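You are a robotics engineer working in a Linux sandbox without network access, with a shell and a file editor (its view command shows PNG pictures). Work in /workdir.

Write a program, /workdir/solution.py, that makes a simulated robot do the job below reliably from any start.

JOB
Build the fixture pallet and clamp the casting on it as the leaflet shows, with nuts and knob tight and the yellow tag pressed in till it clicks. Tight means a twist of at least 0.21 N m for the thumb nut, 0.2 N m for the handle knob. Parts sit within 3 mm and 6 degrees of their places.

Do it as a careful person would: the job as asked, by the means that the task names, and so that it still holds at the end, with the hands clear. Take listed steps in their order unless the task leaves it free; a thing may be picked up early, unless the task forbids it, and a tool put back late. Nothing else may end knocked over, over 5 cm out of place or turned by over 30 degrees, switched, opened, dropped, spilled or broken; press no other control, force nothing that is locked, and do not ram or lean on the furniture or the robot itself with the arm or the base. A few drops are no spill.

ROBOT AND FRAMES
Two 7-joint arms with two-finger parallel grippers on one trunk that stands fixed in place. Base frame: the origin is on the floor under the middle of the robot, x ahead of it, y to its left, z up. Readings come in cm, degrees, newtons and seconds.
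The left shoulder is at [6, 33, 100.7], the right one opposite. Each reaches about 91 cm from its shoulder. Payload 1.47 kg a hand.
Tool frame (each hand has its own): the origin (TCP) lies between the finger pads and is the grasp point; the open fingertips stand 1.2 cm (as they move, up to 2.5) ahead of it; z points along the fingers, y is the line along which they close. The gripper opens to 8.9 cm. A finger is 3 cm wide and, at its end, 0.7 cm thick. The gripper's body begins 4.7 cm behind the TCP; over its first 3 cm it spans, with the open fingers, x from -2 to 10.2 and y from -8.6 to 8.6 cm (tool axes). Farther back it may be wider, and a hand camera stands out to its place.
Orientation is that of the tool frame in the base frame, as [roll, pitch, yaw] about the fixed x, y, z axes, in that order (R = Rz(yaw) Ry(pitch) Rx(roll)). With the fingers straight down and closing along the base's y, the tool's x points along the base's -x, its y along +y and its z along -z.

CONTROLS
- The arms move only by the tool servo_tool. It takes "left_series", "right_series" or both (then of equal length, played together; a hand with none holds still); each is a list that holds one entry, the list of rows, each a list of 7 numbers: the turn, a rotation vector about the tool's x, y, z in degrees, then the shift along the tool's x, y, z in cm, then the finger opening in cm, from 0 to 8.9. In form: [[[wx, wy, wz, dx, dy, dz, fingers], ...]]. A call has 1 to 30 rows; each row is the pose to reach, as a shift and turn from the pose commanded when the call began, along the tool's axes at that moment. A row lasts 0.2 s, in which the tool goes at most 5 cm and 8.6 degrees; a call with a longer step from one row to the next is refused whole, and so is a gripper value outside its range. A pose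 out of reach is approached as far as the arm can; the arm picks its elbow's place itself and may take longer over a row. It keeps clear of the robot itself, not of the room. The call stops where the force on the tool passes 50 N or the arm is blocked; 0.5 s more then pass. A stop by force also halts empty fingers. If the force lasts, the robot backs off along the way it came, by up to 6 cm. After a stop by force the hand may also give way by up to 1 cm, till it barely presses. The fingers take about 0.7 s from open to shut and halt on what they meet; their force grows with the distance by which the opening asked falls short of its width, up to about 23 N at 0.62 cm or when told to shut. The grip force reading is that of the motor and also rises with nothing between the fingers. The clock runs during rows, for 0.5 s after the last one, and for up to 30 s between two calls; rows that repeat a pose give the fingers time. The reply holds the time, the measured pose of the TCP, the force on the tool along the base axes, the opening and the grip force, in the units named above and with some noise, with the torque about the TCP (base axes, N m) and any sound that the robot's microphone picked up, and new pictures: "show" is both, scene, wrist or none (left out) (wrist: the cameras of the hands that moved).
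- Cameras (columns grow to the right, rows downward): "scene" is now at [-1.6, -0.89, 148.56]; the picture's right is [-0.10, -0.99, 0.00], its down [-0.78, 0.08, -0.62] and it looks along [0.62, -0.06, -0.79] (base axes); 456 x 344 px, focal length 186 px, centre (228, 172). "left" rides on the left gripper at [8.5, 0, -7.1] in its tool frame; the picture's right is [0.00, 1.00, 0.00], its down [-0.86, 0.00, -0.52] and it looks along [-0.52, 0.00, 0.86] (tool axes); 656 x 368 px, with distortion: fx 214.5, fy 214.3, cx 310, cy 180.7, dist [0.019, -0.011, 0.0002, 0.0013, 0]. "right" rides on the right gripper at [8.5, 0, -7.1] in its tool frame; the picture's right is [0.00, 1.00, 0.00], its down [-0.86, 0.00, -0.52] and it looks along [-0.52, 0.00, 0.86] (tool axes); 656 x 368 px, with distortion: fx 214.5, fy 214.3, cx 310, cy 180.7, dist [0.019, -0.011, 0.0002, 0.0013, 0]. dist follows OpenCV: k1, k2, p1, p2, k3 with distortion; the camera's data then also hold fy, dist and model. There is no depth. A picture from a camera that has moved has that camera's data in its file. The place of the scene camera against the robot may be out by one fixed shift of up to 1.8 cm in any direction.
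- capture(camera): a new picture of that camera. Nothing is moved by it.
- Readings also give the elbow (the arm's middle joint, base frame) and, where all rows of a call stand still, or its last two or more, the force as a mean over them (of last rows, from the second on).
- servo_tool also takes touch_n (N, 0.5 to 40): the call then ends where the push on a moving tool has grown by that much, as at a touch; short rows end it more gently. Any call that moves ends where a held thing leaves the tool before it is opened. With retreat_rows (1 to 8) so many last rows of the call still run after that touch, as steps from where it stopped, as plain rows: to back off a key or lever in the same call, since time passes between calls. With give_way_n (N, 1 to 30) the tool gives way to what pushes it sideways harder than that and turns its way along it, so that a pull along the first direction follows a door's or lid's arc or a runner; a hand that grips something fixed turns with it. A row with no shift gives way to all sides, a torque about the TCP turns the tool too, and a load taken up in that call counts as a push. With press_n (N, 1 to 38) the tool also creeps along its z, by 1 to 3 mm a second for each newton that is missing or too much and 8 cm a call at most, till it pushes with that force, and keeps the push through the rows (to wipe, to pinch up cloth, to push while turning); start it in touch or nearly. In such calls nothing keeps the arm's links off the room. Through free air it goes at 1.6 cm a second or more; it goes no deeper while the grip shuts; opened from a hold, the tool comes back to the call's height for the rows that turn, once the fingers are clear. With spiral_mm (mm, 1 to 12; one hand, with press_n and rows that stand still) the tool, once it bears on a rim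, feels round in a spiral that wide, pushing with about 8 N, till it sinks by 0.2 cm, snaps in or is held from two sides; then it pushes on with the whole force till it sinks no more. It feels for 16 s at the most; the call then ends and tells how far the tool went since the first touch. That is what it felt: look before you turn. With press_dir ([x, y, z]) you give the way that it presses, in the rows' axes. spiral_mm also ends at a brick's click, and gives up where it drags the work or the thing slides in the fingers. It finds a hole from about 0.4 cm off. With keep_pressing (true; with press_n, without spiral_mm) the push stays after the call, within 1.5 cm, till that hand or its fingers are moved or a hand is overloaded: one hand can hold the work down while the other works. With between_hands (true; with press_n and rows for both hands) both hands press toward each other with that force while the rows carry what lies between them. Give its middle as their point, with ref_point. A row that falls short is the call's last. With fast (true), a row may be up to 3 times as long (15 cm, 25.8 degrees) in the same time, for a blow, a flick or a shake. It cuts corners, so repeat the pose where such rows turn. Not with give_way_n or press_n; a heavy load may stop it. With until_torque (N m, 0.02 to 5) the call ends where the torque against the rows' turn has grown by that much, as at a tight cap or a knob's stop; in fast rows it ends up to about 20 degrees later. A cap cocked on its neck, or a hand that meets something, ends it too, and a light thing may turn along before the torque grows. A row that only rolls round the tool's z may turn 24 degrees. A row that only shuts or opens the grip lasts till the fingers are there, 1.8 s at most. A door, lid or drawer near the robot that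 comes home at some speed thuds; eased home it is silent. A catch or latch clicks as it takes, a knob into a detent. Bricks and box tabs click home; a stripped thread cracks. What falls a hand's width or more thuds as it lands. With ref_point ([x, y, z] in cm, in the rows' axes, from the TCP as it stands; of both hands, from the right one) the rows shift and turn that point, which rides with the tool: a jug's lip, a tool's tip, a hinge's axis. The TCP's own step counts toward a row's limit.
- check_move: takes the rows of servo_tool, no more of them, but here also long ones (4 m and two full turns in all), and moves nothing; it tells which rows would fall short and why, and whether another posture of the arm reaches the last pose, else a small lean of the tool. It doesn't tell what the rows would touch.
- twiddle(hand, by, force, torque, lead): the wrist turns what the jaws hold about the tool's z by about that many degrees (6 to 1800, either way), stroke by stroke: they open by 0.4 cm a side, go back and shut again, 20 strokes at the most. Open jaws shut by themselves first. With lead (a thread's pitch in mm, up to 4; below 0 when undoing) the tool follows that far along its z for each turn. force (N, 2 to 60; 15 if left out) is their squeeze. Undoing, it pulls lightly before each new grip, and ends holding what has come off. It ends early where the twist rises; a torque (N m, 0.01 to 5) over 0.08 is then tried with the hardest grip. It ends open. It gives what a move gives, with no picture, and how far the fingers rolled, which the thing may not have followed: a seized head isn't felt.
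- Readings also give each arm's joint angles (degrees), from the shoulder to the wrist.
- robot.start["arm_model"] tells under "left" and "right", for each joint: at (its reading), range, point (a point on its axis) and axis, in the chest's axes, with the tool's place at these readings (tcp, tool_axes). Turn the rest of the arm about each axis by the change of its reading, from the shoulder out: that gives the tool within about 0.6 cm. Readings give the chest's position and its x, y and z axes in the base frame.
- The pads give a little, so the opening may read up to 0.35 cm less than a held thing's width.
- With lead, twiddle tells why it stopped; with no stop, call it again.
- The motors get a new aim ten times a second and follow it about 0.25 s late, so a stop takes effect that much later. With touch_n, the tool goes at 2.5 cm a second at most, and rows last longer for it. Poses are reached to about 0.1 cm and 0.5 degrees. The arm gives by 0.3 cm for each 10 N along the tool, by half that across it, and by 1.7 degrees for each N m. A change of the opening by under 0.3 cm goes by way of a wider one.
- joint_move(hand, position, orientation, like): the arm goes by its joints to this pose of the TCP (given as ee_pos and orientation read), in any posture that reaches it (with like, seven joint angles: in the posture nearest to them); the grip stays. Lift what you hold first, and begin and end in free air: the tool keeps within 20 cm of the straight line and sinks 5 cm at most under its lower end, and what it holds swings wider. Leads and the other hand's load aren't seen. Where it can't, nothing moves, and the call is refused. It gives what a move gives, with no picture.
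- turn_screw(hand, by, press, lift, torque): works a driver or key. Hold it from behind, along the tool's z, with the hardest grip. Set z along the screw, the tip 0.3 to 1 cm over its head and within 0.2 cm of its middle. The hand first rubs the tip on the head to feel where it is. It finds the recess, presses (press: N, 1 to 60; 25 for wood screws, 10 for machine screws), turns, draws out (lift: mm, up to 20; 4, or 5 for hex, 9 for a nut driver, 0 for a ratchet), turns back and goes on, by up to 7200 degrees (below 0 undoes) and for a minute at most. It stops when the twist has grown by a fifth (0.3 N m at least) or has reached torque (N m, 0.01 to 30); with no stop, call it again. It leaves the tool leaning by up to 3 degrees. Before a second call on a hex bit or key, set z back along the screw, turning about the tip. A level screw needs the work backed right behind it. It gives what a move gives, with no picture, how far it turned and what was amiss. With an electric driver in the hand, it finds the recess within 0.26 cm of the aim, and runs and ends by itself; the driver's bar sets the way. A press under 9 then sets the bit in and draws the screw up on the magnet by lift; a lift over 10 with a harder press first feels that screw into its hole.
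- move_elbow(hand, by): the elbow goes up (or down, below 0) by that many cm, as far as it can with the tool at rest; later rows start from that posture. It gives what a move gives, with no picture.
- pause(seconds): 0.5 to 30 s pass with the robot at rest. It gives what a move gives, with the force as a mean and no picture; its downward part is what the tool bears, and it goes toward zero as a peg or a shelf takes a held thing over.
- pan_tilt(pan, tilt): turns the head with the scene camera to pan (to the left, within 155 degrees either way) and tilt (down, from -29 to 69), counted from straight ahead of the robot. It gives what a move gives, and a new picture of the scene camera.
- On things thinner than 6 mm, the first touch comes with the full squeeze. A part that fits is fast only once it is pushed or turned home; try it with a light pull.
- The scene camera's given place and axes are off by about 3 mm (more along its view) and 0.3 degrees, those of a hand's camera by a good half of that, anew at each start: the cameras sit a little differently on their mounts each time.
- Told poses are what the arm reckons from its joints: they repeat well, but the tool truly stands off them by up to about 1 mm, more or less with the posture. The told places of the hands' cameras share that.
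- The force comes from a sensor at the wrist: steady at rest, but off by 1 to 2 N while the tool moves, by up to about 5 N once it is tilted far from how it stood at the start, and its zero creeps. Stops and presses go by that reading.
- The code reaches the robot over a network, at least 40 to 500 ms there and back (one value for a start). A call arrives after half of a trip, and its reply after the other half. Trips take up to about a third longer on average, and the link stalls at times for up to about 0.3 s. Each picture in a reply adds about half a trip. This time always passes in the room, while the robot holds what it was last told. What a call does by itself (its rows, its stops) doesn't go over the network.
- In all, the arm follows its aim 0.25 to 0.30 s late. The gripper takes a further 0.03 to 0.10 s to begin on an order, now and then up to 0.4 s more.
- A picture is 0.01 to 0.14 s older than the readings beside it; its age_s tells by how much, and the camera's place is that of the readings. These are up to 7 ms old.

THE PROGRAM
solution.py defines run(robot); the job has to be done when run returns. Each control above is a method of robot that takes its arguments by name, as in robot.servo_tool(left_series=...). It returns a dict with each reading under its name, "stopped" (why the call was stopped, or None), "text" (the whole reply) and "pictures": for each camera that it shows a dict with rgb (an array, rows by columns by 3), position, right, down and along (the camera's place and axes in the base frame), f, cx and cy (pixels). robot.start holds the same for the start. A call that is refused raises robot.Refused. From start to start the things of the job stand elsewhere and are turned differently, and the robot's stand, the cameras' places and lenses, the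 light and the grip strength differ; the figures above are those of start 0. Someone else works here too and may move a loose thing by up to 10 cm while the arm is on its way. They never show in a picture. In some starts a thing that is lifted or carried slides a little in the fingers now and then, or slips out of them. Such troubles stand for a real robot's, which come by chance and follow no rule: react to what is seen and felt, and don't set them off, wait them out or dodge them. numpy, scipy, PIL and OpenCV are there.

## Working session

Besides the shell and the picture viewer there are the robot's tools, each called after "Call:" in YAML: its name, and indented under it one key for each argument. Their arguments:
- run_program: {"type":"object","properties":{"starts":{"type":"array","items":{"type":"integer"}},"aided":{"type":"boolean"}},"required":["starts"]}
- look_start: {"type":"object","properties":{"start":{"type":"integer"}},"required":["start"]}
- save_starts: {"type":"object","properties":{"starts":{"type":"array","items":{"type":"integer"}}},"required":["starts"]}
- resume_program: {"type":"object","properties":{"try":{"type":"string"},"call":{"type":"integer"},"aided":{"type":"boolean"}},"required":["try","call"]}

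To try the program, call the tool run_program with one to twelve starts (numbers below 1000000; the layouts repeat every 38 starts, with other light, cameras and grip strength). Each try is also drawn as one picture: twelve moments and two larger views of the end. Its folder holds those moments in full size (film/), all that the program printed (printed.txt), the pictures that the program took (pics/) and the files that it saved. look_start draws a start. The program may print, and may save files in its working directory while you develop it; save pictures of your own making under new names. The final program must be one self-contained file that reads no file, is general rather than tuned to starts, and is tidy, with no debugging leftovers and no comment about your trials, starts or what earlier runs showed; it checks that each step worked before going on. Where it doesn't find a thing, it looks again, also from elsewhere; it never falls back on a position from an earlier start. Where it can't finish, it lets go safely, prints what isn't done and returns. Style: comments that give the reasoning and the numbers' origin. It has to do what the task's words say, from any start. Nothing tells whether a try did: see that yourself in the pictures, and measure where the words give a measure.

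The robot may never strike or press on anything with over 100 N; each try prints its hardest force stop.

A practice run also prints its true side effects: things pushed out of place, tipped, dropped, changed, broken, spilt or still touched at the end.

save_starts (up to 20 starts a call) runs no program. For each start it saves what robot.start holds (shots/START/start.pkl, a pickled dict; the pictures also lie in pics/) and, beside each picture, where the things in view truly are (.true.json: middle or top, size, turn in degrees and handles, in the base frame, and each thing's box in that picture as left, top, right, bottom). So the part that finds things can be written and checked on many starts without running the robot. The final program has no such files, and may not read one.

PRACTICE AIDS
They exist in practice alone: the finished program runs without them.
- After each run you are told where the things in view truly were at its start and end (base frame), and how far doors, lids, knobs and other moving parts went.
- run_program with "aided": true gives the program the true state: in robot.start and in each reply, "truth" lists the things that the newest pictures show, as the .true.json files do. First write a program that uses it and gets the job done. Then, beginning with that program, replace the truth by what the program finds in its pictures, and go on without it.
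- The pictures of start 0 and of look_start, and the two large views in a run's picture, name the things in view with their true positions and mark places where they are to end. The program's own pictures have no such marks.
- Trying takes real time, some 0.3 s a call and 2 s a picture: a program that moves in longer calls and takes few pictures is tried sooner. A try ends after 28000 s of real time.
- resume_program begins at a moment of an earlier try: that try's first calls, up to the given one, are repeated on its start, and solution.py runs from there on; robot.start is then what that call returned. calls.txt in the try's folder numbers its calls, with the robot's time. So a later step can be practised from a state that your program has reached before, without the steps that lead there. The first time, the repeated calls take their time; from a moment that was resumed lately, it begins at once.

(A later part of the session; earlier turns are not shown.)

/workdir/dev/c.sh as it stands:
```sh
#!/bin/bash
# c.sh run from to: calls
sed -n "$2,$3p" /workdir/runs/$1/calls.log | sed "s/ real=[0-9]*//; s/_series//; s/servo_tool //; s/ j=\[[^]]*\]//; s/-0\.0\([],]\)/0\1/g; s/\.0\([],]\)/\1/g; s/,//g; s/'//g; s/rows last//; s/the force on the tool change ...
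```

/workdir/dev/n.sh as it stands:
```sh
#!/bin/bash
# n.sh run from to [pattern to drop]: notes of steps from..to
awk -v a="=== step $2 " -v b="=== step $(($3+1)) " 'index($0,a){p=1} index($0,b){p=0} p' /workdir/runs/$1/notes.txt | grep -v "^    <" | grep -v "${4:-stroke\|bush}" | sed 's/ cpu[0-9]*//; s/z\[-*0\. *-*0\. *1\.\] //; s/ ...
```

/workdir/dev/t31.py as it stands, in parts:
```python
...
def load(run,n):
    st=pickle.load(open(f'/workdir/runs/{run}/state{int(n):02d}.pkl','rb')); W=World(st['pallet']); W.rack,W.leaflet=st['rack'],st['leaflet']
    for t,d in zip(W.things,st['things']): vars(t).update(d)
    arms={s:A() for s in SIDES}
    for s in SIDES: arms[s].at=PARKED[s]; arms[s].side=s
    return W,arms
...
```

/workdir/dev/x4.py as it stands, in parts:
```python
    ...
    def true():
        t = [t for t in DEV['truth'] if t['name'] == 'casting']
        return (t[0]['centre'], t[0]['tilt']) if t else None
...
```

View /workdir/runs/025_start75/film.png

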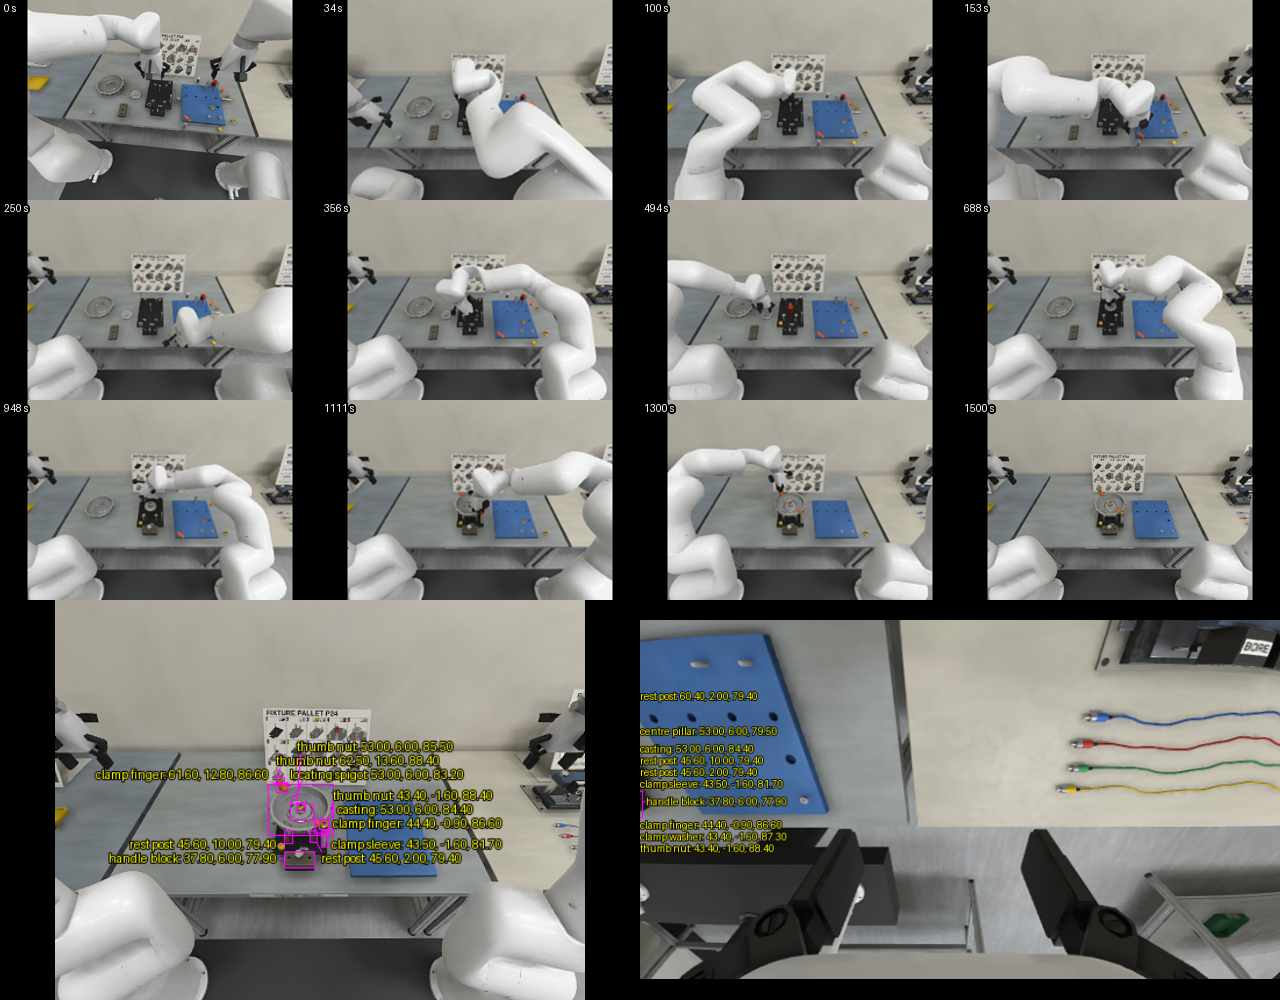

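```bash
cd /workdir; for r in 75 81 84 99; do echo "## $r"; grep -h "press \|seated" runs/025_start$r/notes.txt | cut -c1-130; done; ls runs/025_start75 runs/025_start75/film
```

```text
## 75
[25 103s cpu30]   snap2 rest post seated 0.73 [-0.01 -0.05 -0.17] 0.0 felt True 
[38 136s cpu32]   snap5 rest post seated 0.80 [-0.05 -0.16  0.36] 0.0 felt True 
[70 270s cpu67]   snap9 rest post seated 0.30 [-0.03 -0.2   0.2 ] 0.0 felt True 
[100 366s cpu85]   snap20 rest post seated 0.13 [-0.12  0.14  0.01] 0.0 felt True 
[101 371s cpu86]   snap21 rest post seated 0.38 [-0.08  0.06 -0.1 ] 0.0 felt True 
[114 402s cpu87]   snap24 tag seated 0.76 [-0.23  0.17  0.3 ] 0.0 felt True 
[118 413s cpu88]   press 12 ['snap'] -0.03
[132 447s cpu90]   snap27 datum ball seated 0.62 [-0.09  0.05  0.01] 0.0 felt True 
[145 481s cpu92]   snap30 centre pillar seated 0.77 [-0.   -0.13  0.28] 0.0 felt True 
[157 516s cpu94]   snap33 locating spigot seated 0.86 [-0.01  0.01  0.14] 0.0 felt True 
[249 760s cpu99]   snap38 handle block seated 0.94 [-0.05  0.06 -0.18] 0.4 felt True 
[329 953s cpu105]   snap43 clamp sleeve seated 0.71 [0.04 0.07 0.78] 0.0 felt True 
[330 958s cpu106]   snap44 clamp sleeve seated 0.73 [-0.    0.   -0.05] 0.0 felt True 
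[343 996s cpu109]   snap47 clamp sleeve seated 0.96 [-0.02 -0.14  0.03] 0.0 felt True 
[359 1036s cpu111]   snap51 casting seated 0.98 [-0.02 -0.03 -0.03] 0.4 felt True 
[374 1080s cpu115]   snap57 clamp finger seated 0.66 [-0.03 -0.1   0.25] 0.3 felt True 
[388 1115s cpu117]   snap60 clamp finger seated 0.64 [-0.03 -0.   -0.04] 0.8 felt True 
[400 1150s cpu119]   snap63 clamp washer seated 0.84 [-0.06 -0.1  -0.15] 0.0 felt True 
[414 1184s cpu121]   snap66 clamp washer seated 0.63 [-0.14 -0.05 -0.08] 0.0 felt True 
## 81
[27 110s cpu31]   snap2 rest post seated 0.72 [0.13 0.03 0.98] 0.0 felt True 
[28 116s cpu31]   snap3 rest post seated 0.51 [-0.01 -0.05 -0.04] 0.0 felt True 
[40 150s cpu34]   snap6 rest post seated 0.78 [0.09 0.03 0.44] 0.0 felt True 
[54 194s cpu38]   snap12 rest post seated 0.72 [-0.24  0.04  0.06] 0.0 felt True 
[112 401s cpu90]   snap28 rest post seated 0.06 [-0.19  0.14  0.18] 0.0 felt True 
[113 406s cpu90]   snap29 rest post seated 0.31 [-0.08 -0.07 -0.07] 0.0 felt True 
[126 437s cpu92]   snap32 tag seated 0.82 [ 0.1  -0.15  1.03] 0.0 felt True 
[127 444s cpu92]   snap33 tag seated 0.74 [-0.08 -0.07  0.06] 0.0 felt True 
[131 455s cpu92]   press 12 ['snap'] -0.05
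[146 495s cpu97]   snap36 datum ball seated 0.80 [-0.05 -0.03 -0.21] 0.0 felt True 
[161 536s cpu100]   snap39 centre pillar seated 0.71 [0.13 0.05 0.38] 0.0 felt True 
[174 574s cpu102]   snap42 locating spigot seated 0.85 [-0.04 -0.01  0.17] 0.0 felt True 
[282 867s cpu106]   snap47 handle block seated 0.82 [-0.    0.03 -0.29] 0.6 felt True 
[359 1074s cpu111]   snap52 clamp sleeve seated 0.84 [ 0.06 -0.04 -0.06] 0.0 felt True 
[371 1114s cpu115]   snap55 clamp sleeve seated 0.63 [ 0.05 -0.09  0.57] 0.0 felt True 
[372 1120s cpu115]   snap56 clamp sleeve seated 0.55 [-0.04 -0.01  0.05] 0.0 felt True 
[389 1165s cpu117]   snap60 casting seated 0.95 [ 0.02 -0.   -0.  ] 0.3 felt True 
[417 1246s cpu124]   snap65 clamp finger seated 0.65 [-0.06 -0.02  0.03] 0.3 felt True 
[430 1280s cpu125]   snap68 clamp finger seated 0.51 [-0.04 -0.02 -0.04] 0.6 felt True 
[446 1325s cpu128]   snap71 clamp washer seated 0.42 [0.03 0.02 0.01] 0.0 felt True 
[463 1370s cpu130]   snap74 clamp washer seated 0.49 [ 0.01 -0.16  0.07] 0.0 felt True 
## 84
[59 225s cpu50]   snap13 rest post seated 0.66 [-0.15  0.05  0.68] 0.0 felt True 
[60 230s cpu50]   snap14 rest post seated 0.46 [ 0.03 -0.04 -0.06] 0.0 felt True 
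[73 259s cpu53]   snap17 rest post seated 0.59 [ 0.01 -0.18  0.21] 0.0 felt True 
[87 295s cpu55]   snap20 rest post seated 0.48 [-0.11  0.06  0.12] 0.0 felt True 
[107 367s cpu58]   snap26 rest post seated 0.73 [ 0.07 -0.06  0.48] 0.0 felt False 
[108 371s cpu59]   snap27 rest post seated 0.55 [ 0.    0.   -0.01] 0.0 felt False 
[122 405s cpu61]   snap31 tag seated 0.46 [ 0.08 -0.09  0.34] 0.0 felt True 
[126 416s cpu61]   press 12 ['snap', 'pop', 'snap'] -0.01
[140 451s cpu63]   snap34 datum ball seated 0.56 [-0.18  0.02 -0.25] 0.0 felt True 
[158 504s cpu67]   snap40 centre pillar seated 0.57 [-0.14  0.03  0.14] 0.0 felt False 
[159 509s cpu67]   snap41 centre pillar seated 0.68 [-0.05 -0.06  0.04] 0.0 felt False 
[173 548s cpu69]   snap44 locating spigot seated 0.76 [-0.07 -0.02  0.21] 0.0 felt True 
[269 765s cpu76]   snap52 handle block seated 0.79 [-0.01  0.03 -0.22] 0.2 felt True 
[348 963s cpu82]   snap57 clamp sleeve seated 0.64 [0.06 0.13 1.11] 0.0 felt True 
[349 969s cpu82]   snap58 clamp sleeve seated 0.48 [-0.    0.01  0.09] 0.0 felt True 
[362 1007s cpu86]   snap61 clamp sleeve seated 0.65 [ 0.01 -0.19  0.23] 0.0 felt True 
[378 1047s cpu88]   snap65 casting seated 0.92 [ 0.01 -0.09  0.02] 0.6 felt True 
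[398 1116s cpu92]   snap71 clamp finger seated 0.64 [ 0.01 -0.04  0.23] 0.8 felt True 
[412 1154s cpu94]   snap74 clamp finger seated 0.54 [ 0.12 -0.07  0.01] 0.2 felt True 
[425 1187s cpu96]   snap77 clamp washer seated 0.28 [-0.01 -0.25  0.23] 0.0 felt True 
[426 1191s cpu96]   snap78 clamp washer seated 0.34 [ 0.04 -0.04  0.07] 0.0 felt True 
[437 1219s cpu97]   snap81 clamp washer seated 0.57 [-0.02  0.03  0.15] 0.0 felt True 
## 99
[28 98s cpu24]   snap4 rest post seated 0.71 [0.05 0.09 0.1 ] 0.0 felt True 
[43 140s cpu29]   snap9 rest post seated 0.64 [-0.15 -0.15  0.21] 0.0 felt True 
[73 231s cpu54]   snap20 rest post seated 0.72 [-0.06  0.06  0.23] 0.0 felt True 
[102 314s cpu71]   snap31 rest post seated 0.19 [-0.02  0.13  0.16] 0.0 felt True 
[103 318s cpu71]   snap32 rest post seated 0.42 [0.02 0.02 0.03] 0.0 felt True 
[116 346s cpu73]   snap35 tag seated 0.48 [-0.04 -0.12  0.29] 0.0 felt True 
[120 355s cpu73]   press 12 ['snap'] 0.01
[135 385s cpu75]   snap38 datum ball seated 0.63 [-0.12  0.02 -0.22] 0.0 felt True 
[148 416s cpu78]   snap41 centre pillar seated 0.75 [-0.05 -0.16  0.26] 0.0 felt True 
[160 448s cpu79]   snap44 locating spigot seated 0.82 [-0.05  0.06  0.17] 0.0 felt True 
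[239 611s cpu84]   snap49 handle block seated 0.89 [-0.08  0.08 -0.17] 0.6 felt True 
[317 788s cpu92]   snap54 clamp sleeve seated 0.57 [ 0.09 -0.03  0.44] 0.0 felt True 
[330 821s cpu95]   snap57 clamp sleeve seated 0.66 [-0.03 -0.11  0.37] 0.0 felt True 
[348 861s cpu97]   snap61 casting seated 0.98 [-0.02 -0.02 -0.  ] 4.7 felt True 
[363 903s cpu101]   snap64 clamp finger seated 0.67 [-0.11  0.09  0.14] 1.6 felt False 
[364 908s cpu102]   snap65 clamp finger seated 0.66 [-0.06  0.11  0.15] 1.8 felt False 
[390 974s cpu111]   snap73 clamp finger seated 0.66 [ 0.05  0.01 -0.06] 0.6 felt True 
[402 999s cpu113]   snap76 clamp washer seated 0.71 [ 0.06  0.05 -0.05] 0.0 felt True 
[418 1032s cpu115]   snap79 clamp washer seated 0.62 [-0.11 -0.19 -0.18] 0.0 felt True 
runs/025_start75:
calls.log
calls.txt
film
film.png
notes.txt
pics
printed.txt
snaps.pkl
snaps0.jpg
snaps1.jpg
solution.py
state00.pkl
state01.pkl
state02.pkl
state03.pkl
state04.pkl
state05.pkl
state06.pkl
state07.pkl
state08.pkl
state09.pkl
state10.pkl
state11.pkl
state12.pkl
state13.pkl
state14.pkl
state15.pkl
state16.pkl
state17.pkl
state18.pkl
state19.pkl

runs/025_start75/film:
00_0s.png
01_34s.png
02_100s.png
03_153s.png
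04_250s.png
05_356s.png
06_494s.png
07_688s.png
08_948s.png
09_1111s.png
10_1300s.png
11_1500s.png
```

```bash
cd /workdir; sed -n 1,24p runs/025_start75/notes.txt | cut -c1-200; dev/n.sh 025_start75 36 72 | cut -c1-220
```

```text
[12 39s cpu27] survey [52.95  6.01 77.2 ] -0.02 {'left': array([-0.02, -0.01,  0.01]), 'right': array([ 0.02,  0.01, -0.04])} 16 rack (array([ 48.98, -23.53,  74.8 ]), np.float64(0.015183646869693005)
    <rest post [ 29.29 -11.33  77.3 ] z[0. 0. 1.] yaw 0 m0.74>
    <rest post [46.85 -6.97 77.3 ] z[0. 0. 1.] yaw 0 m0.66>
    <rest post [70.97 20.29 77.3 ] z[0. 0. 1.] yaw 0 m0.59>
    <rest post [ 31.04 -12.46  77.3 ] z[0. 0. 1.] yaw 0 m0.34>
    <thumb nut [ 44.61 -29.77  76.4 ] z[0. 0. 1.] yaw 0 m0.90>
    <thumb nut [ 56.2  -43.28  74.8 ] z[0. 0. 1.] yaw 0 m0.72>
    <thumb nut [ 36.43 -42.58  74.8 ] z[0. 0. 1.] yaw 0 m0.71>
    <clamp sleeve [ 60.99 -27.    80.05] z[0. 0. 1.] yaw 0 m0.73>
    <clamp finger [ 35.04 -13.33  76.1 ] z[0. 0. 1.] yaw 50 m0.73>
    <clamp washer [ 37.52 -34.07  76.65] z[0. 0. 1.] yaw 0 m0.94>
    <clamp sleeve [ 60.98 -34.05  80.05] z[0. 0. 1.] yaw 0 m0.63>
    <clamp finger [ 62.58 -41.04  74.5 ] z[0. 0. 1.] yaw -41 m0.65>
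    <clamp washer [ 37.5  -27.05  76.65] z[0. 0. 1.] yaw 0 m0.92>
    <tag [ 30.18 -32.97  74.85] z[0. 0. 1.] yaw 0 m0.73>
    <datum ball [ 68.88 -22.56  76.7 ] z[0. 0. 1.] yaw 0 m0.60>
    <centre pillar [ 67.11 -34.76  76.3 ] z[0. 0. 1.] yaw 0 m0.88>
    <locating spigot [51.31 23.53 75.45] z[0. 0. 1.] yaw 0 m0.89>
    <handle block [37.43 29.29 75.1 ] z[0. 0. 1.] yaw 5 m0.97>
    <handle knob [33.55 49.49 75.55] z[0. 0. 1.] yaw 0 m0.58>
    <casting [58.   44.12 75.7 ] z[0. 0. 1.] yaw -19 m1.08>
[12 39s cpu27] === step 0 rest post real 101
[12 39s cpu28] plan <rest post [70.97 20.29 77.3 ] z[0. 0. 1.] yaw 0 m0.59> left cost 0.7 final True lean 15->15 w 2.1 hold [-0.21  0.    2.17] goal [60.35 10.   79.4 ]
[14 76s cpu28] unwound right [-34.2  13.    2.2  87.1  -0.5  80.  -32.2]
```

```bash
cd /workdir; cat dev/n.sh; awk '/=== step 2 /,/=== step 4 /' runs/025_start75/notes.txt | cut -c1-210 | grep -v "^    <\(thumb\|clamp\|tag\|datum\|centre\|locat\|handle\|cast\)"; awk '/=== step 4 /,/=== step 5 /' runs/025_start84/notes.txt | cut -c1-200; grep -n "heard" runs/025_start84/calls.log | cut -c1-400
```

```text
#!/bin/bash
# n.sh run from to [pattern to drop]: notes of steps from..to
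awk -v a="=== step $2 " -v b="=== step $(($3+1)) " 'index($0,a){p=1} index($0,b){p=0} p' /workdir/runs/$1/notes.txt | grep -v "^    <" | grep -v "${4:-stroke\|bush}" | sed 's/ cpu[0-9]*//; s/z\[-*0\. *-*0\. *1\.\] //; s/final //; s/-0\. /0 /g; s/0\. /0 /g; s/  */ /g; s/rest post/post/; s/thumb nut/nut/; s/clamp //; s/insert peck/peck/' | cut -c1-165
[38 136s cpu32] === step 2 rest post real 193
[38 136s cpu33] plan <rest post [ 31.04 -12.46  77.3 ] z[0. 0. 1.] yaw 0 m0.34> left cost 1.2 final True lean 0->0 w 2.1 hold [-0.6  0.   2.5] goal [45.55 10.01 79.4 ]
[39 141s cpu33]   snap6 rest post look -1.00 was 0.34 [0. 0. 0.] 
[40 146s cpu34] second look <rest post ?>
[42 156s cpu36] seek <rest post [ 36.28 -25.95  77.92] z[0.12 0.98 0.16] yaw 43 m0.23 lean>
[43 161s cpu39] sought <rest post ?>
[43 161s cpu39] seek <rest post ?>
[44 169s cpu41] sought <rest post ?>
[55 210s cpu65] survey again rack (array([ 48.97, -23.5 ,  74.8 ]), np.float64(-0.0034147861101008663)) leaflet [82.73  0.75 87.77]
    <rest post [ 29.26 -11.21  77.3 ] z[0. 0. 1.] yaw 0 m0.61>
    <rest post [60.35  2.   79.4 ] z[0. 0. 1.] yaw -0 m0.66 placed>
    <rest post [60.35 10.   79.4 ] z[0. 0. 1.] yaw -0 m0.59 placed>
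    <rest post [ 53.69 -40.86  75.05] z[ 0.01 -1.   -0.  ] yaw 91 m0.39>
[55 210s cpu65] plan <rest post [ 29.26 -11.21  77.3 ] z[0. 0. 1.] yaw 0 m0.61> right cost 0.3 final True lean 0->0 w 2.1 hold [-0.   0.   2.2] goal [45.55 10.01 79.4 ]
[57 239s cpu66] unwound left [-34.4  12.9   2.3  87.2  -0.4  79.9 -31.8]
[58 242s cpu66]   snap7 rest post look 0.55 was 0.61 [ 0.04 -0.03  0.  ] 
[58 242s cpu66] plan <rest post [ 29.3  -11.25  77.3 ] z[0. 0. 1.] yaw 0 m0.61> right cost 0.2 final True lean 0->0 w 2.1 hold [-0.   0.   2.2] goal [45.55 10.01 79.4 ]
[62 250s cpu66] gripped 2.07 [-0.    0.01 -0.01] [ 0.1 -0.3 -0.4]
[65 260s cpu67]   snap8 rest post hold 0.47 other 0.48 [-0.28 -0.    0.24] -2 px 2 
[65 260s cpu67]   bush 2 [-0.05  0.06  0.  ] 1.00
[65 260s cpu67]   bush 3 [-0.04  0.01  0.  ] 0.27
[67 266s cpu67]   insert left 0.06 of 1.10 [0.01 0.04] [ 0.3  2.8 -0.5]
[70 270s cpu67]   snap9 rest post seated 0.30 [-0.03 -0.2   0.2 ] 0.0 felt True 
[70 270s cpu67] === step 3 rest post real 356
[70 270s cpu71] plan <rest post [ 53.69 -40.86  75.05] z[ 0.01 -1.   -0.  ] yaw 91 m0.39> right cost 7.6 final False lean 0->0 w 2.1 hold [1.  0.  1.7] goal [ 48.7  -23.1   76.65]
[72 282s cpu71] unwound right [-33.8  12.9   1.7  87.3  -0.1  79.8 -32. ]
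[73 286s cpu71]   snap10 rest post look 0.47 was 0.39 [0.16 0.39 0.  ] 
[74 292s cpu72] second look <rest post [ 53.36 -40.81  75.05] z[-0.07 -1.   -0.  ] yaw 86 m0.54>
[74 292s cpu72]   snap11 rest post second 0.54 
[74 292s cpu72]   snap12 rest post second 0.54 
[74 292s cpu77] plan <rest post [ 53.36 -40.81  75.05] z[-0.07 -1.   -0.  ] yaw 86 m0.54> right cost 8.4 final False lean 0->0 w 2.1 hold [-1.   0.   2.3] goal [ 48.7  -23.1   76.65]
[75 301s cpu78]   snap13 rest post look 0.43 was 0.54 [ 0.06 -0.02  0.  ] 
[75 301s cpu81] plan <rest post [ 53.42 -40.83  75.05] z[-0.05 -1.   -0.  ] yaw 87 m0.54> right cost 8.2 final False lean 0->0 w 2.1 hold [-1.   0.   2.3] goal [ 48.7  -23.1   76.65]
[78 310s cpu81] gripped 2.24 [0.02 0.   0.04] [-0.2  -0.1   0.07]
[80 317s cpu81]   snap14 rest post hold 0.58 other 0.47 [-0.17 -0.    0.12] 0 px 1 
[85 327s cpu82] plan <rest post [ 48.73 -23.11  76.65] z[-0.71  0.71  0.  ] yaw 135 m0.54> right cost 3.2 final True lean 45->45 w 2.1 hold [0.57 0.   3.16] goal [45.55  2.01 79.4 ]
[86 330s cpu82]   snap15 rest post look 0.68 was 0.54 [0.17 0.14 0.  ] 
[87 333s cpu83] second look <rest post [ 48.7  -23.22  76.65] z[-0.72  0.7  -0.  ] yaw -44 m0.69>
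[87 333s cpu83]   snap16 rest post second 0.69 
[87 333s cpu83]   snap17 rest post second 0.69 
[87 333s cpu84] plan <rest post [ 48.7  -23.22  76.65] z[-0.72  0.7  -0.  ] yaw -44 m0.69> right cost 3.2 final True lean 45->45 w 2.1 hold [0.57 0.   3.16] goal [45.55  2.01 79.4 ]
[88 338s cpu84]   snap18 rest post look 0.69 was 0.69 [0.22 0.26 0.  ] 
[88 338s cpu85] plan <rest post [ 48.92 -22.96  76.65] z[-0.69  0.73 -0.  ] yaw -47 m0.69> right cost 2.9 final True lean 60->30 w 2.1 hold [0.4  0.   3.89] goal [45.55  2.01 79.4 ]
[92 346s cpu85] gripped 2.04 [-0.02 -0.11  0.02] [-0.13  0.1  -0.1 ]
[95 356s cpu85]   snap19 rest post hold 0.48 other 0.38 [ 0.66 -0.    0.02] -5 px 8 
[95 356s cpu85]   bush 3 [-0.06  0.04  0.  ] 1.00
[97 362s cpu85]   insert left 0.09 of 1.10 [-0.03  0.03] [-0.4 -0.4  1.6]
[100 366s cpu85]   snap20 rest post seated 0.13 [-0.12  0.14  0.01] 0.0 felt True 
[101 371s cpu86]   snap21 rest post seated 0.38 [-0.08  0.06 -0.1 ] 0.0 felt True 
[101 371s cpu86] === step 4 tag real 475
[108 371s cpu59] === step 4 tag real 482
[108 371s cpu59] plan <tag [ 58.27 -11.45  74.85] z[0. 0. 1.] yaw 0 m0.77> right cost 1.9 final True lean 0->0 w 2.4 hold [-0.    0.    2.49] goal [47.6   7.07 77.45]
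[109 376s cpu59]   snap28 tag look 0.69 was 0.77 [-0.05 -0.09  0.  ] 
[109 376s cpu60] plan <tag [ 58.21 -11.55  74.85] z[0. 0. 1.] yaw 0 m0.77> right cost 1.4 final True lean 0->0 w 2.4 hold [-0.    0.    2.49] goal [47.6   7.07 77.45]
[110 380s cpu60]   snap29 tag look 0.69 was 0.77 [-0.01  0.06  0.  ] 
[110 380s cpu60] plan <tag [ 58.2  -11.49  74.85] z[0. 0. 1.] yaw 0 m0.77> right cost 1.6 final True lean 0->0 w 2.4 hold [-0.    0.    2.49] goal [47.6   7.07 77.45]
[114 388s cpu61] gripped 2.4 [-0.06  0.02  0.05] [-0.   0.   0.3]
[116 394s cpu61]   snap30 tag hold 0.62 other 0.60 [ 0.1   0.   -0.11] -5 px 2 
[117 398s cpu61]   insert left 0.14 of 0.60 [-0.02  0.16] [0.  3.4 1.3]
[122 405s cpu61]   snap31 tag seated 0.46 [ 0.08 -0.09  0.34] 0.0 felt True 
[126 416s cpu61]   press 12 ['snap', 'pop', 'snap'] -0.01
[129 421s cpu62] === step 5 datum ball real 539
20:20 t=91.4 real=139 servo_tool {'left_series': '24rows last [-0.15, -0.0, 0.19, 29.77, 6.04, 2.84, 0.0]', 'show': 'wrist'} p=[65.05, 4.78, 87.08] o=[180.0, -15.1, 30.2] F=[-0.5, 0.3, -0.2] T=[-0.03, -0.09, -0.02] gap=0.0 j=[40.6, 36.4, -14.9, 86.2, -5.4, 50.7, 62.5] heard: thud | stopped in row 24 (left hand): the held thing left the tool; the commanded pose is now the measured one
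118:118 t=399.2 real=512 servo_tool {'right_series': '4rows last [0.0, 0.0, -0.0, 0.0, -0.0, 1.11, 0.0]', 'touch_n': 10} p=[47.65, 7.21, 79.77] o=[180.0, 0.1, -44.7] F=[1.0, 3.5, 0.0] T=[-0.05, -0.01, 0.04] gap=2.4 j=[11.9, 39.5, 37.9, 99.9, -30.0, 51.2, 107.6] heard: snap | stopped in row 3 (right hand): the force on the tool changed by as much as was asked; the commanded pose now lies on the row
119:119 t=400.7 real=516 servo_tool {'right_series': '3rows last [-0.0, 0.0, -0.0, -0.22, -0.15, 0.93, 0.0]', 'touch_n': 10} p=[47.64, 7.2, 79.77] o=[-180.0, 0.0, -44.8] F=[0.0, 0.2, 0.9] T=[0.04, -0.02, 0.0] gap=2.4 j=[12.1, 39.4, 37.7, 99.9, -29.8, 51.2, 107.6] heard: pop | stopped in row 3 (right hand): the force on the tool changed by as much as was asked; the commanded pose now lies on the ro
125:125 t=414.2 real=529 servo_tool {'right_series': '17rows last [0.0, 0.0, 0.0, 0.0, -0.0, 4.39, 0.0]', 'touch_n': 12} p=[47.63, 7.05, 80.71] o=[179.9, 0.0, -30.0] F=[-0.2, -0.1, 0.4] T=[-0.02, -0.01, 0.01] gap=0.0 j=[10.4, 39.0, 39.9, 99.9, -30.6, 52.6, 93.2] heard: snap | stopped in row 16 (right hand): the force on the tool changed by as much as was asked; the commanded pose now lies on the r
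```

View /workdir/runs/025_start75/snaps0.jpg

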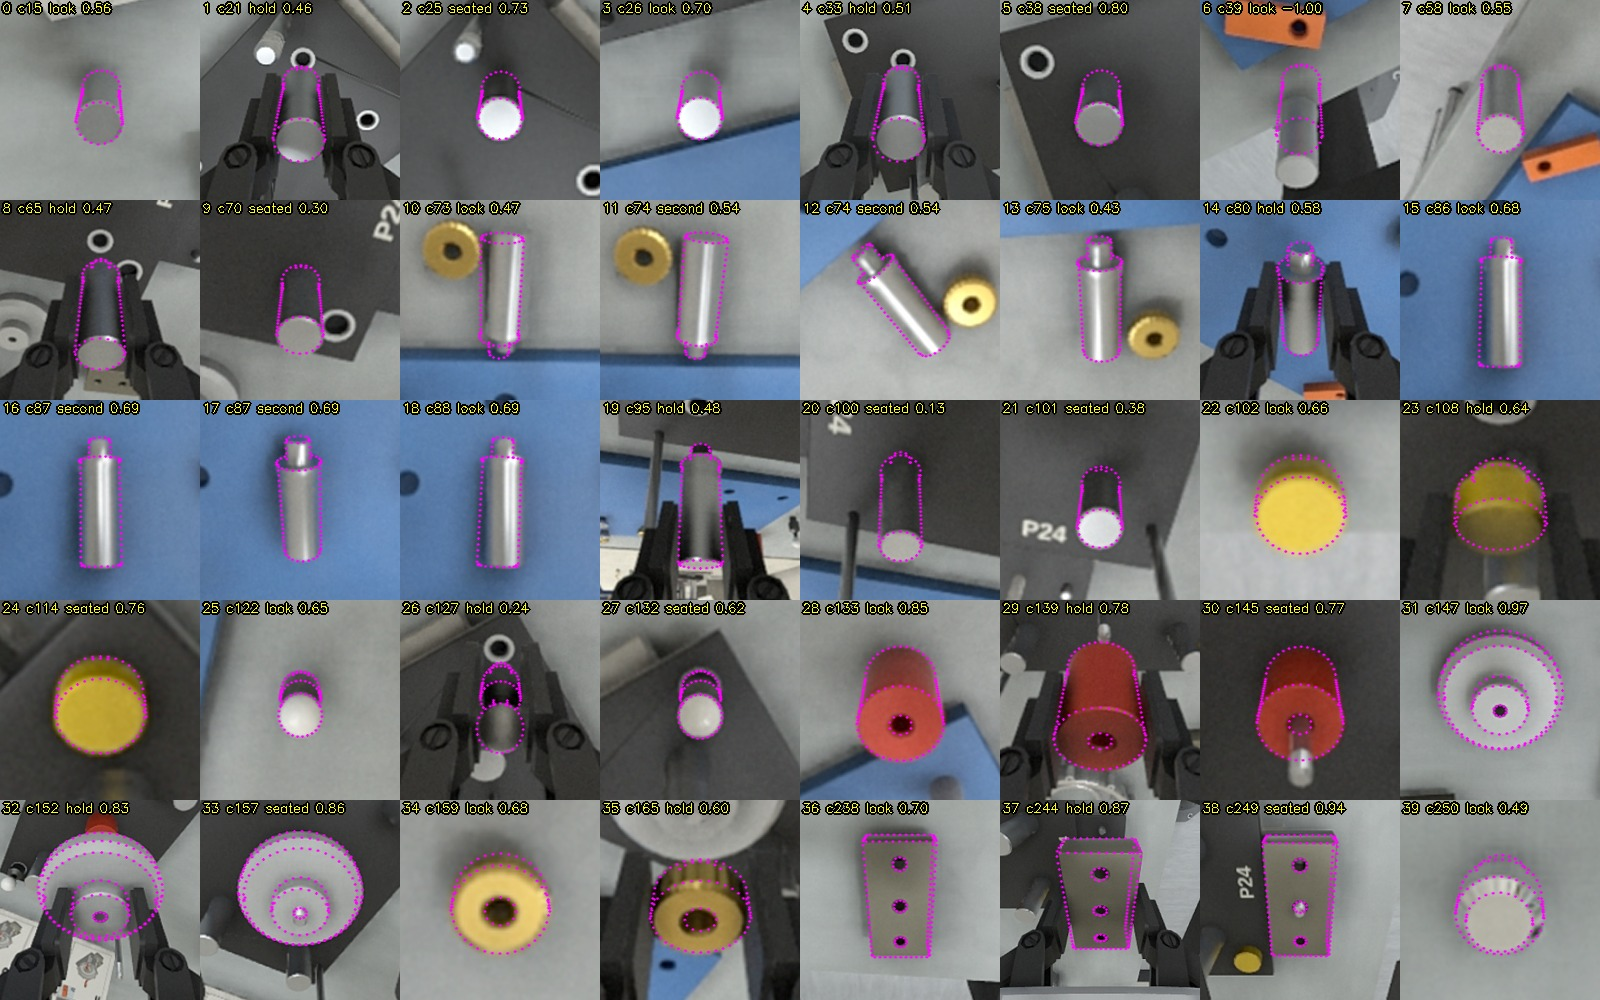

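```bash
cd /workdir; dev/n.sh 025_start99 13 15; dev/c.sh 025_start99 338 348 330; grep -H "casting [0-9s]" runs/02[135]_*/notes.txt | cut -c6-150
```

```text
[330 821s] === step 13 casting real 1120
[330 821s] plan <casting [59.18 44.42 75.7 ] yaw 19 m1.03> left cost 1.5 True lean 8->8 w 2.0 hold [0 9.02 2.6 ] goal [52.95 6.02 84.38]
[332 830s] unwound right [-33.7 13.3 1.7 86.7 -0.3 80.2 -32.3]
[333 833s] snap58 casting look 1.11 was 1.03 [0 0.03 0 ] 
[333 833s] plan <casting [59.18 44.46 75.7 ] yaw 19 m1.03> left cost 1.3 True lean 8->8 w 2.0 hold [0 9.02 2.6 ] goal [52.95 6.02 84.38]
[337 840s] gripped 1.2 [ 0.01 -0.02 -0.05] [0.1 0.08 0.15]
[339 848s] snap59 casting casting 0.86 [-0.11 -0.14 0.5 ] [-2.88 0.7 -0.74] 
[341 850s] snap60 casting casting 0.91 [-0.01 -0.02 0 ] [ 0.09 -0.02 0.14] 
[345 858s] insert left 0.05 of 2.95 [0.01 0.02] [-1.7 1.9 -2. ]
[348 861s] snap61 casting seated 0.98 [-0.02 -0.02 0 ] 4.7 felt True 
[348 861s] === step 14 finger real 1162
[348 861s] plan <finger [ 67.17 -18.18 74.5 ] yaw -103 m0.75> left cost 4.5 True lean 30->30 w 4.8 hold [-1. 0 1.98] goal [61.59 12.89 86.58]
[349 868s] snap62 finger look 0.82 was 0.75 [-0.03 -0.05 0 ] 
[349 868s] plan <finger [ 67.14 -18.23 74.5 ] yaw -103 m0.75> left cost 4.2 True lean 30->30 w 4.8 hold [-1. 0 1.98] goal [61.59 12.89 86.58]
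[353 875s] gripped 4.8 [ 0.05 -0.04 0.05] [-0.07 0 -0.06]
[355 881s] snap63 finger hold 0.77 other 0.81 [ 0.2 0 -0.56] -11 px 4 
[358 888s] insert left 0.28 of 2.65 [0.02 0.06] [-0.5 1.2 0.5]
[360 899s] spiral True left 0.25 [-0.04 0.17] [-3. 1.6 4.9]
[363 903s] snap64 finger seated 0.67 [-0.11 0.09 0.14] 1.6 felt False 
[364 908s] snap65 finger seated 0.66 [-0.06 0.11 0.15] 1.8 felt False 
[364 908s] === step 15 finger real 1242
[364 908s] plan <finger [36.46 -8.4 75.39] z[ 0.01 -0.42 -0.91] yaw -95 m0.65 lean> left cost 6.4 False lean 5->30 w 1.8 hold [-1. 0 2.2] goal [ 44.27 -14.13 76.1 ]
[365 913s] snap66 finger look 0.87 was 0.65 [-0.01 0.06 0.11] 
[367 921s] second look <finger [36.44 -8.35 75.4 ] z[-0.01 0.43 0.9 ] yaw -95 m0.73 lean>
[367 921s] snap67 finger second 0.73 
[367 921s] snap68 finger second 0.73 
[367 921s] plan <finger [36.44 -8.35 75.4 ] z[-0.01 0.43 0.9 ] yaw -95 m0.73 lean> left cost 6.3 False lean 5->30 w 1.8 hold [ 1. 0 2.2] goal [ 36.87 -14.13 76.1 ]
[368 927s] snap69 finger look 0.80 was 0.73 [-0.02 -0.01 0.12] 
[368 927s] plan <finger [36.44 -8.35 75.4 ] z[-0.01 0.43 0.9 ] yaw -95 m0.73 lean> left cost 6.0 False lean 5->30 w 1.8 hold [ 1. 0 2.2] goal [ 36.87 -14.13 76.1 ]
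[372 935s] gripped 1.8 [-0.03 0.07 0.02] [-0.02 -0.17 0.08]
[374 940s] snap70 finger hold 0.65 other 0.57 [-1.64 0 -0.36] 30 px 37 
[379 949s] plan <finger [ 36.89 -14.21 76.1 ] yaw -135 m0.73> left cost 1.3 True lean 0->0 w 1.8 hold [ 0 0 2.2] goal [44.31 -0.84 86.58]
[380 952s] snap71 finger look 0.86 was 0.73 [-0.1 0.11 0 ] 
[380 952s] plan <finger [ 36.79 -14.1 76.1 ] yaw -135 m0.73> left cost 1.2 True lean 0->0 w 1.8 hold [ 0 0 2.2] goal [44.31 -0.84 86.58]
[383 957s] gripped 1.8 [0.06 0.02 0.06] [ 0.1 0 0.11]
[385 964s] snap72 finger hold 0.55 other 0.45 [ 0.12 0 -0.09] 2 px 2 
[387 970s] insert left -0.02 of 2.65 [ 0.03 -0.02] [-0.8 1.5 0.5]
[390 974s] snap73 finger seated 0.66 [ 0.05 0.01 -0.06] 0.6 felt True 
338 t=842.2 {left: 9 [0 0 0 0 0.97 -6.93 0]} p=[61.98 53.31 84.04] o=[172.1 -0.2 -17.4] F=[-0.4 1.7 -5.5] T=[0.25 -0.23 -0.02] gap=1.2 
339 t=847.9 {left: 25 [-5.1 -0.38 0.55 5.66 39.32 -3.72 0] show: wrist} p=[55.76 15.05 93.15] o=[167 0.1 -18.3] F=[-0.5 1.4 -5.6] T=[0.3 -0.24 0] gap=1.2 
340 t=849.3 {left: 3 [2.95 0.02 -1.05 0.06 -0.05 -0.01 0]} p=[55.87 15.03 93.19] o=[169.7 0.4 -17] F=[-0.3 1.4 -5.5] T=[0.3 -0.2 -0.02] gap=1.2 
341 t=850.0 {left: 1 [0 0 0 0 0 0 0] show: wrist} p=[55.87 15.02 93.19] o=[169.7 0.4 -17] F=[-0.2 1.3 -5.5] T=[0.32 -0.18 -0.02] gap=1.2 
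342 t=851.8 {left: 5 [0.16 0.04 0.42 0 -0.62 3 0]} p=[55.83 15.16 90.08] o=[170 0.3 -17.5] F=[-0.4 1.4 -5.2] T=[0.3 -0.21 -0.01] gap=1.2 
343 t=852.6 {left: 1 [0 0 0 0 0 0 0] show: wrist} p=[55.84 15.15 90.13] o=[170 0.2 -17.5] F=[-0.5 1.6 -5.3] T=[0.27 -0.24 0] gap=1.2 
344 t=853.9 {left: 3 [-0.19 -0.84 4.62 0.84 0.12 0.02 0]} p=[56.57 14.77 90.08] o=[169.8 -0.1 -22] F=[-0.6 1.3 -5.5] T=[0.3 -0.28 -0.01] gap=1.2 
345 t=858.0 {left: 18 [0 0 0 -0.01 -0.8 4.47 0] touch_n: 5} p=[56.61 14.8 85.67] o=[169.5 0 -22.2] F=[-1.7 1.9 -2] T=[0.17 -0.45 -0.01] gap=1.2 
346 t=859.0 {left: 1 [0 0 0 0 0 0 3.34]} p=[56.62 14.79 85.57] o=[170 0.1 -22.2] F=[-0.4 1.6 -0.1] T=[-0.24 -0.06 0] gap=3.35 
347 t=860.3 {left: 3 [0 0 0 0.01 0.95 -5.26 3.34]} p=[56.63 14.77 90.93] o=[170 0.1 -22.1] F=[-0.6 1.8 -0.3] T=[-0.26 -0.09 -0.01] gap=3.35 
348 t=861.4 {left: 1 [0 0 0 0 0 0 8.9] show: wrist} p=[56.54 14.74 90.94] o=[170 0.1 -22.2] F=[-0.5 1.7 -0.3] T=[-0.25 -0.06 0] gap=8.84 
021_start47/notes.txt:[318 831s cpu53]   snap49 casting casting 0.87 [ 0.12 -0.03  0.52] [-2.64 -1.05  0.29] TRUE[-0.04 -0.07  0.01] tilt 3/3 yaw
021_start47/notes.txt:[320 834s cpu53]   snap50 casting casting 0.90 [0.03 0.01 0.04] [0.04 0.02 0.09] TRUE[-0.03 -0.11 -0.03] tilt 0/0 yaw 0
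021_start47/notes.txt:[327 848s cpu54]   snap51 casting seated 0.95 [ 0.04 -0.05 -0.02] 0.3 felt True TRUE[-0.04 -0.11  0.01] tilt 0/0 yaw 0
021_start51/notes.txt:[342 838s cpu51]   snap45 casting casting 0.87 [ 0.07 -0.23  0.41] [-1.99 -0.79  0.86] TRUE[-0.07  0.15 -0.01] tilt 2/2 yaw
021_start51/notes.txt:[344 841s cpu52]   snap46 casting casting 0.90 [-0.    0.   -0.01] [0.14 0.06 0.02] TRUE[-0.06  0.05 -0.05] tilt 0/0 yaw -0
021_start51/notes.txt:[351 853s cpu52]   snap47 casting seated 0.95 [ 0.01 -0.01 -0.  ] 1.5 felt True TRUE[-0.06  0.15  0.  ] tilt 0/0 yaw 0
021_start71/notes.txt:[277 785s cpu41]   snap38 casting casting 0.86 [-0.16 -0.21  0.37] [-2.07 -0.61 -1.25] TRUE[ 0.07 -0.09 -0.03] tilt 2/2 yaw
021_start71/notes.txt:[279 788s cpu41]   snap39 casting casting 0.88 [0.01 0.07 0.03] [ 0.02 -0.04 -0.14] TRUE[ 0.09 -0.03 -0.04] tilt 0/0 yaw -0
021_start71/notes.txt:[286 804s cpu42]   snap40 casting seated 0.93 [ 0.03 -0.02 -0.01] 0.2 felt True TRUE[ 0.1  -0.03  0.02] tilt 0/0 yaw -0
023_start79/notes.txt:[275 698s cpu60]   snap39 casting casting 0.88 [ 0.03 -0.06  0.45] [-2.58 -0.81 -0.16] TRUE[ 0.   -0.14  0.01] tilt 3/3 yaw
023_start79/notes.txt:[277 700s cpu60]   snap40 casting casting 0.89 [0.   0.01 0.04] [ 0.02  0.08 -0.08] TRUE[-0.05 -0.11 -0.02] tilt 0/0 yaw -0
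023_start79/notes.txt:[284 712s cpu60]   snap41 casting seated 0.95 [0.08 0.02 0.02] 0.2 felt True TRUE[ 0.03 -0.05 -0.01] tilt 0/0 yaw 0
023_start82/notes.txt:[347 1004s cpu85]   snap46 casting casting 0.84 [ 0.1   0.04 -0.48] [-0.38  2.32 -0.39] TRUE[-0.05 -0.07  0.01] tilt 2/2 ya
023_start82/notes.txt:[349 1007s cpu85]   snap47 casting casting 0.85 [ 0.03 -0.01  0.04] [ 0.08 -0.07  0.51] TRUE[-0.12 -0.02  0.04] tilt 1/0 ya
023_start82/notes.txt:[356 1022s cpu85]   snap48 casting seated 0.85 [ 0.03  0.04 -0.  ] 0.2 felt True TRUE[-0.08  0.    0.02] tilt 0/0 yaw 0
023_start87/notes.txt:[405 1250s cpu297]   snap78 casting sought 0.97 TRUE[ 0.09 -0.07  0.  ] tilt 0/0 yaw -0
023_start87/notes.txt:[405 1250s cpu297]   snap79 casting sought 0.97 TRUE[ 0.09 -0.07  0.  ] tilt 0/0 yaw -0
023_start87/notes.txt:[412 1270s cpu298]   snap81 casting casting 0.89 [-0.11 -0.17  0.35] [-2.02 -0.5  -0.38] TRUE[ 0.09  0.03 -0.03] tilt 2/2 y
023_start87/notes.txt:[414 1272s cpu298]   snap82 casting casting 0.91 [ 0.02  0.03 -0.02] [ 0.08 -0.04 -0.04] TRUE[ 0.08 -0.06 -0.01] tilt 0/0 y
023_start87/notes.txt:[422 1286s cpu299]   snap83 casting seated 0.95 [ 0.11 -0.06  0.01] 0.1 felt True TRUE[ 0.04 -0.08 -0.01] tilt 0/0 yaw -0
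023_start95/notes.txt:[302 839s cpu76]   snap50 casting casting 0.76 [ 0.03  0.17 -1.5 ] [-2.04  0.76  0.24] TRUE[-0.01  0.11 -0.02] tilt 2/2 yaw
023_start95/notes.txt:[304 842s cpu76]   snap51 casting casting 0.78 [ 0.01 -0.02  0.01] [-0.12 -0.04  0.03] TRUE[0.   0.07 0.02] tilt 0/0 yaw -0
023_start95/notes.txt:[311 856s cpu76]   snap52 casting seated 0.86 [0.04 0.02 0.02] 0.1 felt True TRUE[ 0.04  0.12 -0.01] tilt 0/0 yaw 0
025_start75/notes.txt:[350 1020s cpu110]   snap49 casting casting 0.87 [-0.12 -0.14  0.46] [-2.45  0.17 -0.99] 
025_start75/notes.txt:[352 1023s cpu111]   snap50 casting casting 0.94 [ 0.    0.03 -0.02] [0.16 0.05 0.32] 
025_start75/notes.txt:[359 1036s cpu111]   snap51 casting seated 0.98 [-0.02 -0.03 -0.03] 0.4 felt True 
025_start81/notes.txt:[380 1146s cpu116]   snap58 casting casting 0.85 [ 0.06 -0.14  0.52] [-2.76 -1.12 -0.1 ] 
025_start81/notes.txt:[382 1149s cpu117]   snap59 casting casting 0.87 [-0.04  0.03  0.03] [-0.01  0.11 -0.05] 
025_start81/notes.txt:[389 1165s cpu117]   snap60 casting seated 0.95 [ 0.02 -0.   -0.  ] 0.3 felt True 
025_start84/notes.txt:[369 1031s cpu88]   snap63 casting casting 0.80 [-0.04 -0.18  0.53] [-2.32 -0.98 -0.56] 
025_start84/notes.txt:[371 1034s cpu88]   snap64 casting casting 0.82 [ 0.01 -0.02 -0.02] [-0.   -0.13  0.21] 
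025_start84/notes.txt:[378 1047s cpu88]   snap65 casting seated 0.92 [ 0.01 -0.09  0.02] 0.6 felt True 
025_start99/notes.txt:[339 848s cpu97]   snap59 casting casting 0.86 [-0.11 -0.14  0.5 ] [-2.88  0.7  -0.74] 
025_start99/notes.txt:[341 850s cpu97]   snap60 casting casting 0.91 [-0.01 -0.02  0.  ] [ 0.09 -0.02  0.14] 
025_start99/notes.txt:[348 861s cpu97]   snap61 casting seated 0.98 [-0.02 -0.02 -0.  ] 4.7 felt True 
```

View /workdir/runs/025_start99/snaps1.jpg

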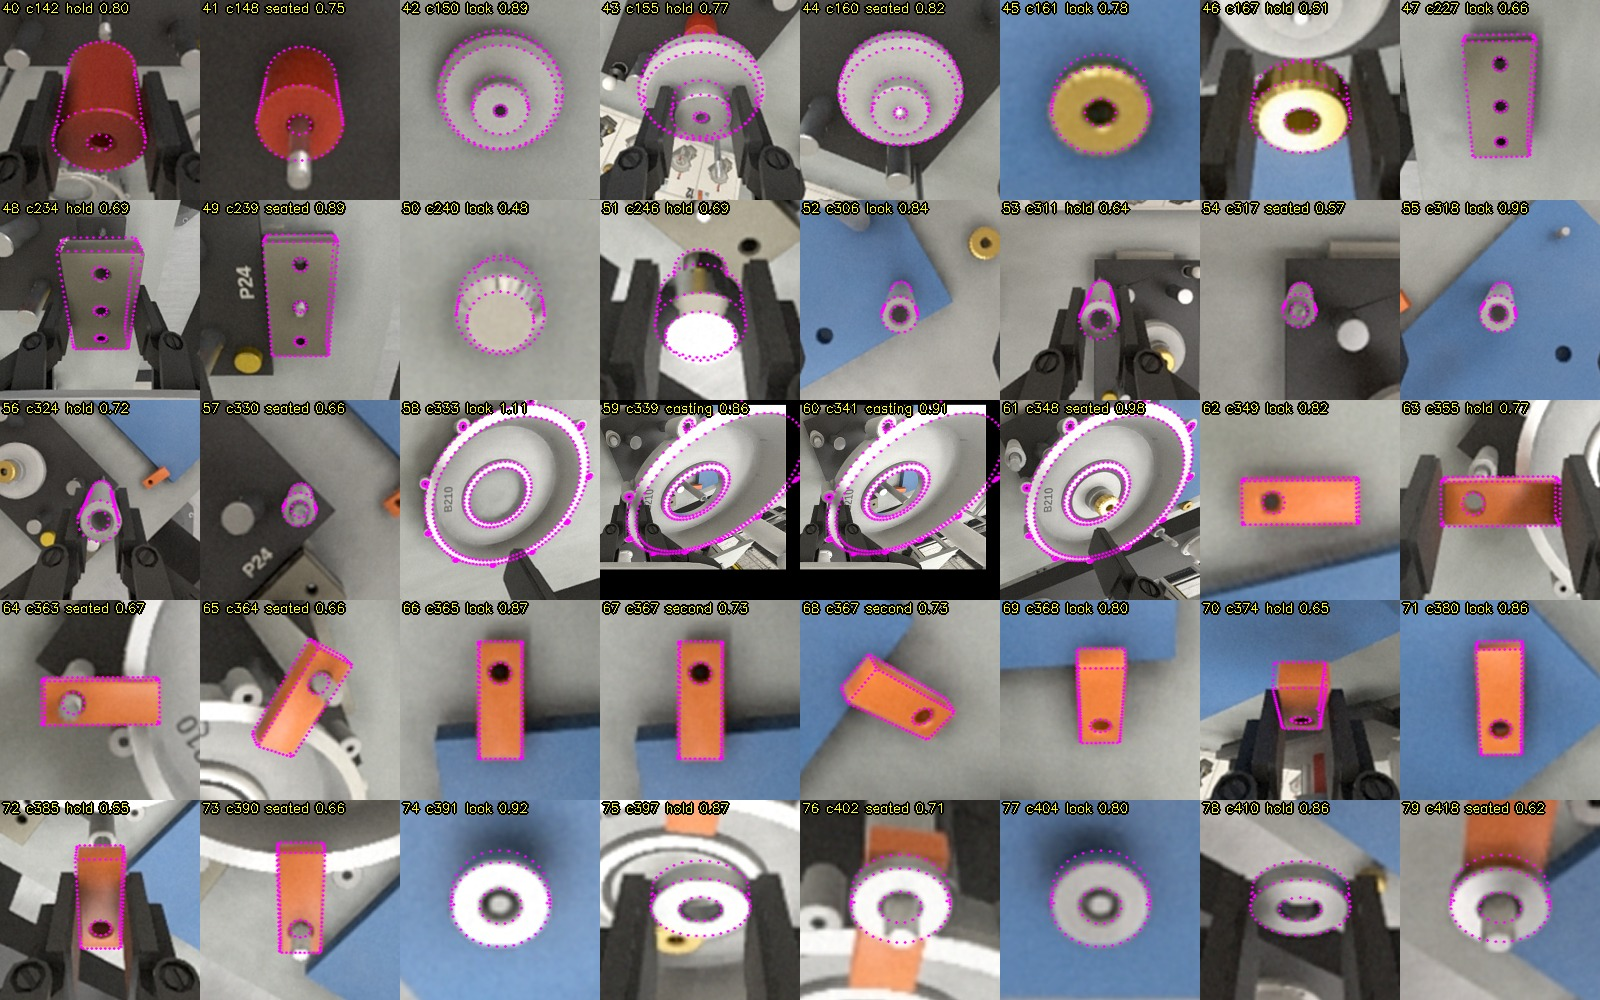

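```bash
cd /workdir; ls pics dev | head -120; ls dev/*leaf* pics/*leaf* /tmp/*leaf* 2>/dev/null; python - <<'EOF'
import json,glob
f=sorted(glob.glob('shots/0/*.true.json')+glob.glob('shots/0/pics/*.true.json'))
print(f)
d=json.load(open(f[-1])); print(type(d)); 
for t in (d if isinstance(d,list) else d.get('things',d)):
    if 'casting' in str(t): print(t)
EOF
```

```text
dev:
base0.py
base1.py
build.py
c.sh
cal14.pkl
cam.py
core.py
drop.py
exp.py
footer.py
j.py
lib.py
m1.py
m2.py
m3.py
m4.py
mos.py
n.sh
pk.py
q.py
q2.py
rep.py
s.py
t1.py
t10.py
t11.py
t12.py
t13.py
t14.py
t15.py
t16.py
t17.py
t18.py
t19.py
t2.py
t20.py
t21.py
t22.py
t23.py
t24.py
t25.py
t26.py
t27.py
t28.py
t29.py
t3.py
t30.py
t31.py
t32.py
t33.py
t34.py
t35.py
t4.py
t5.py
t6.py
t7.py
t8.py
t9.py
v.py
x1.py
x2.py
x3.py
x4.py

pics:
a.png
b.png
c.png
d.png
leaf0.png
leaf1.png
leaf2.png
scenes.png
pics/leaf0.png
pics/leaf1.png
pics/leaf2.png
['shots/0/pics/000_left.true.json', 'shots/0/pics/000_right.true.json', 'shots/0/pics/000_scene.true.json']
<class 'dict'>
{'name': 'casting', 'centre': [65.6, 24.0, 75.7], 'size': [21.8, 20.7, 3.4], 'yaw': -92.0, 'tilt': 0, 'foot_top_z': [74.0, 77.4], 'box': [144, 144, 188, 176]}
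```

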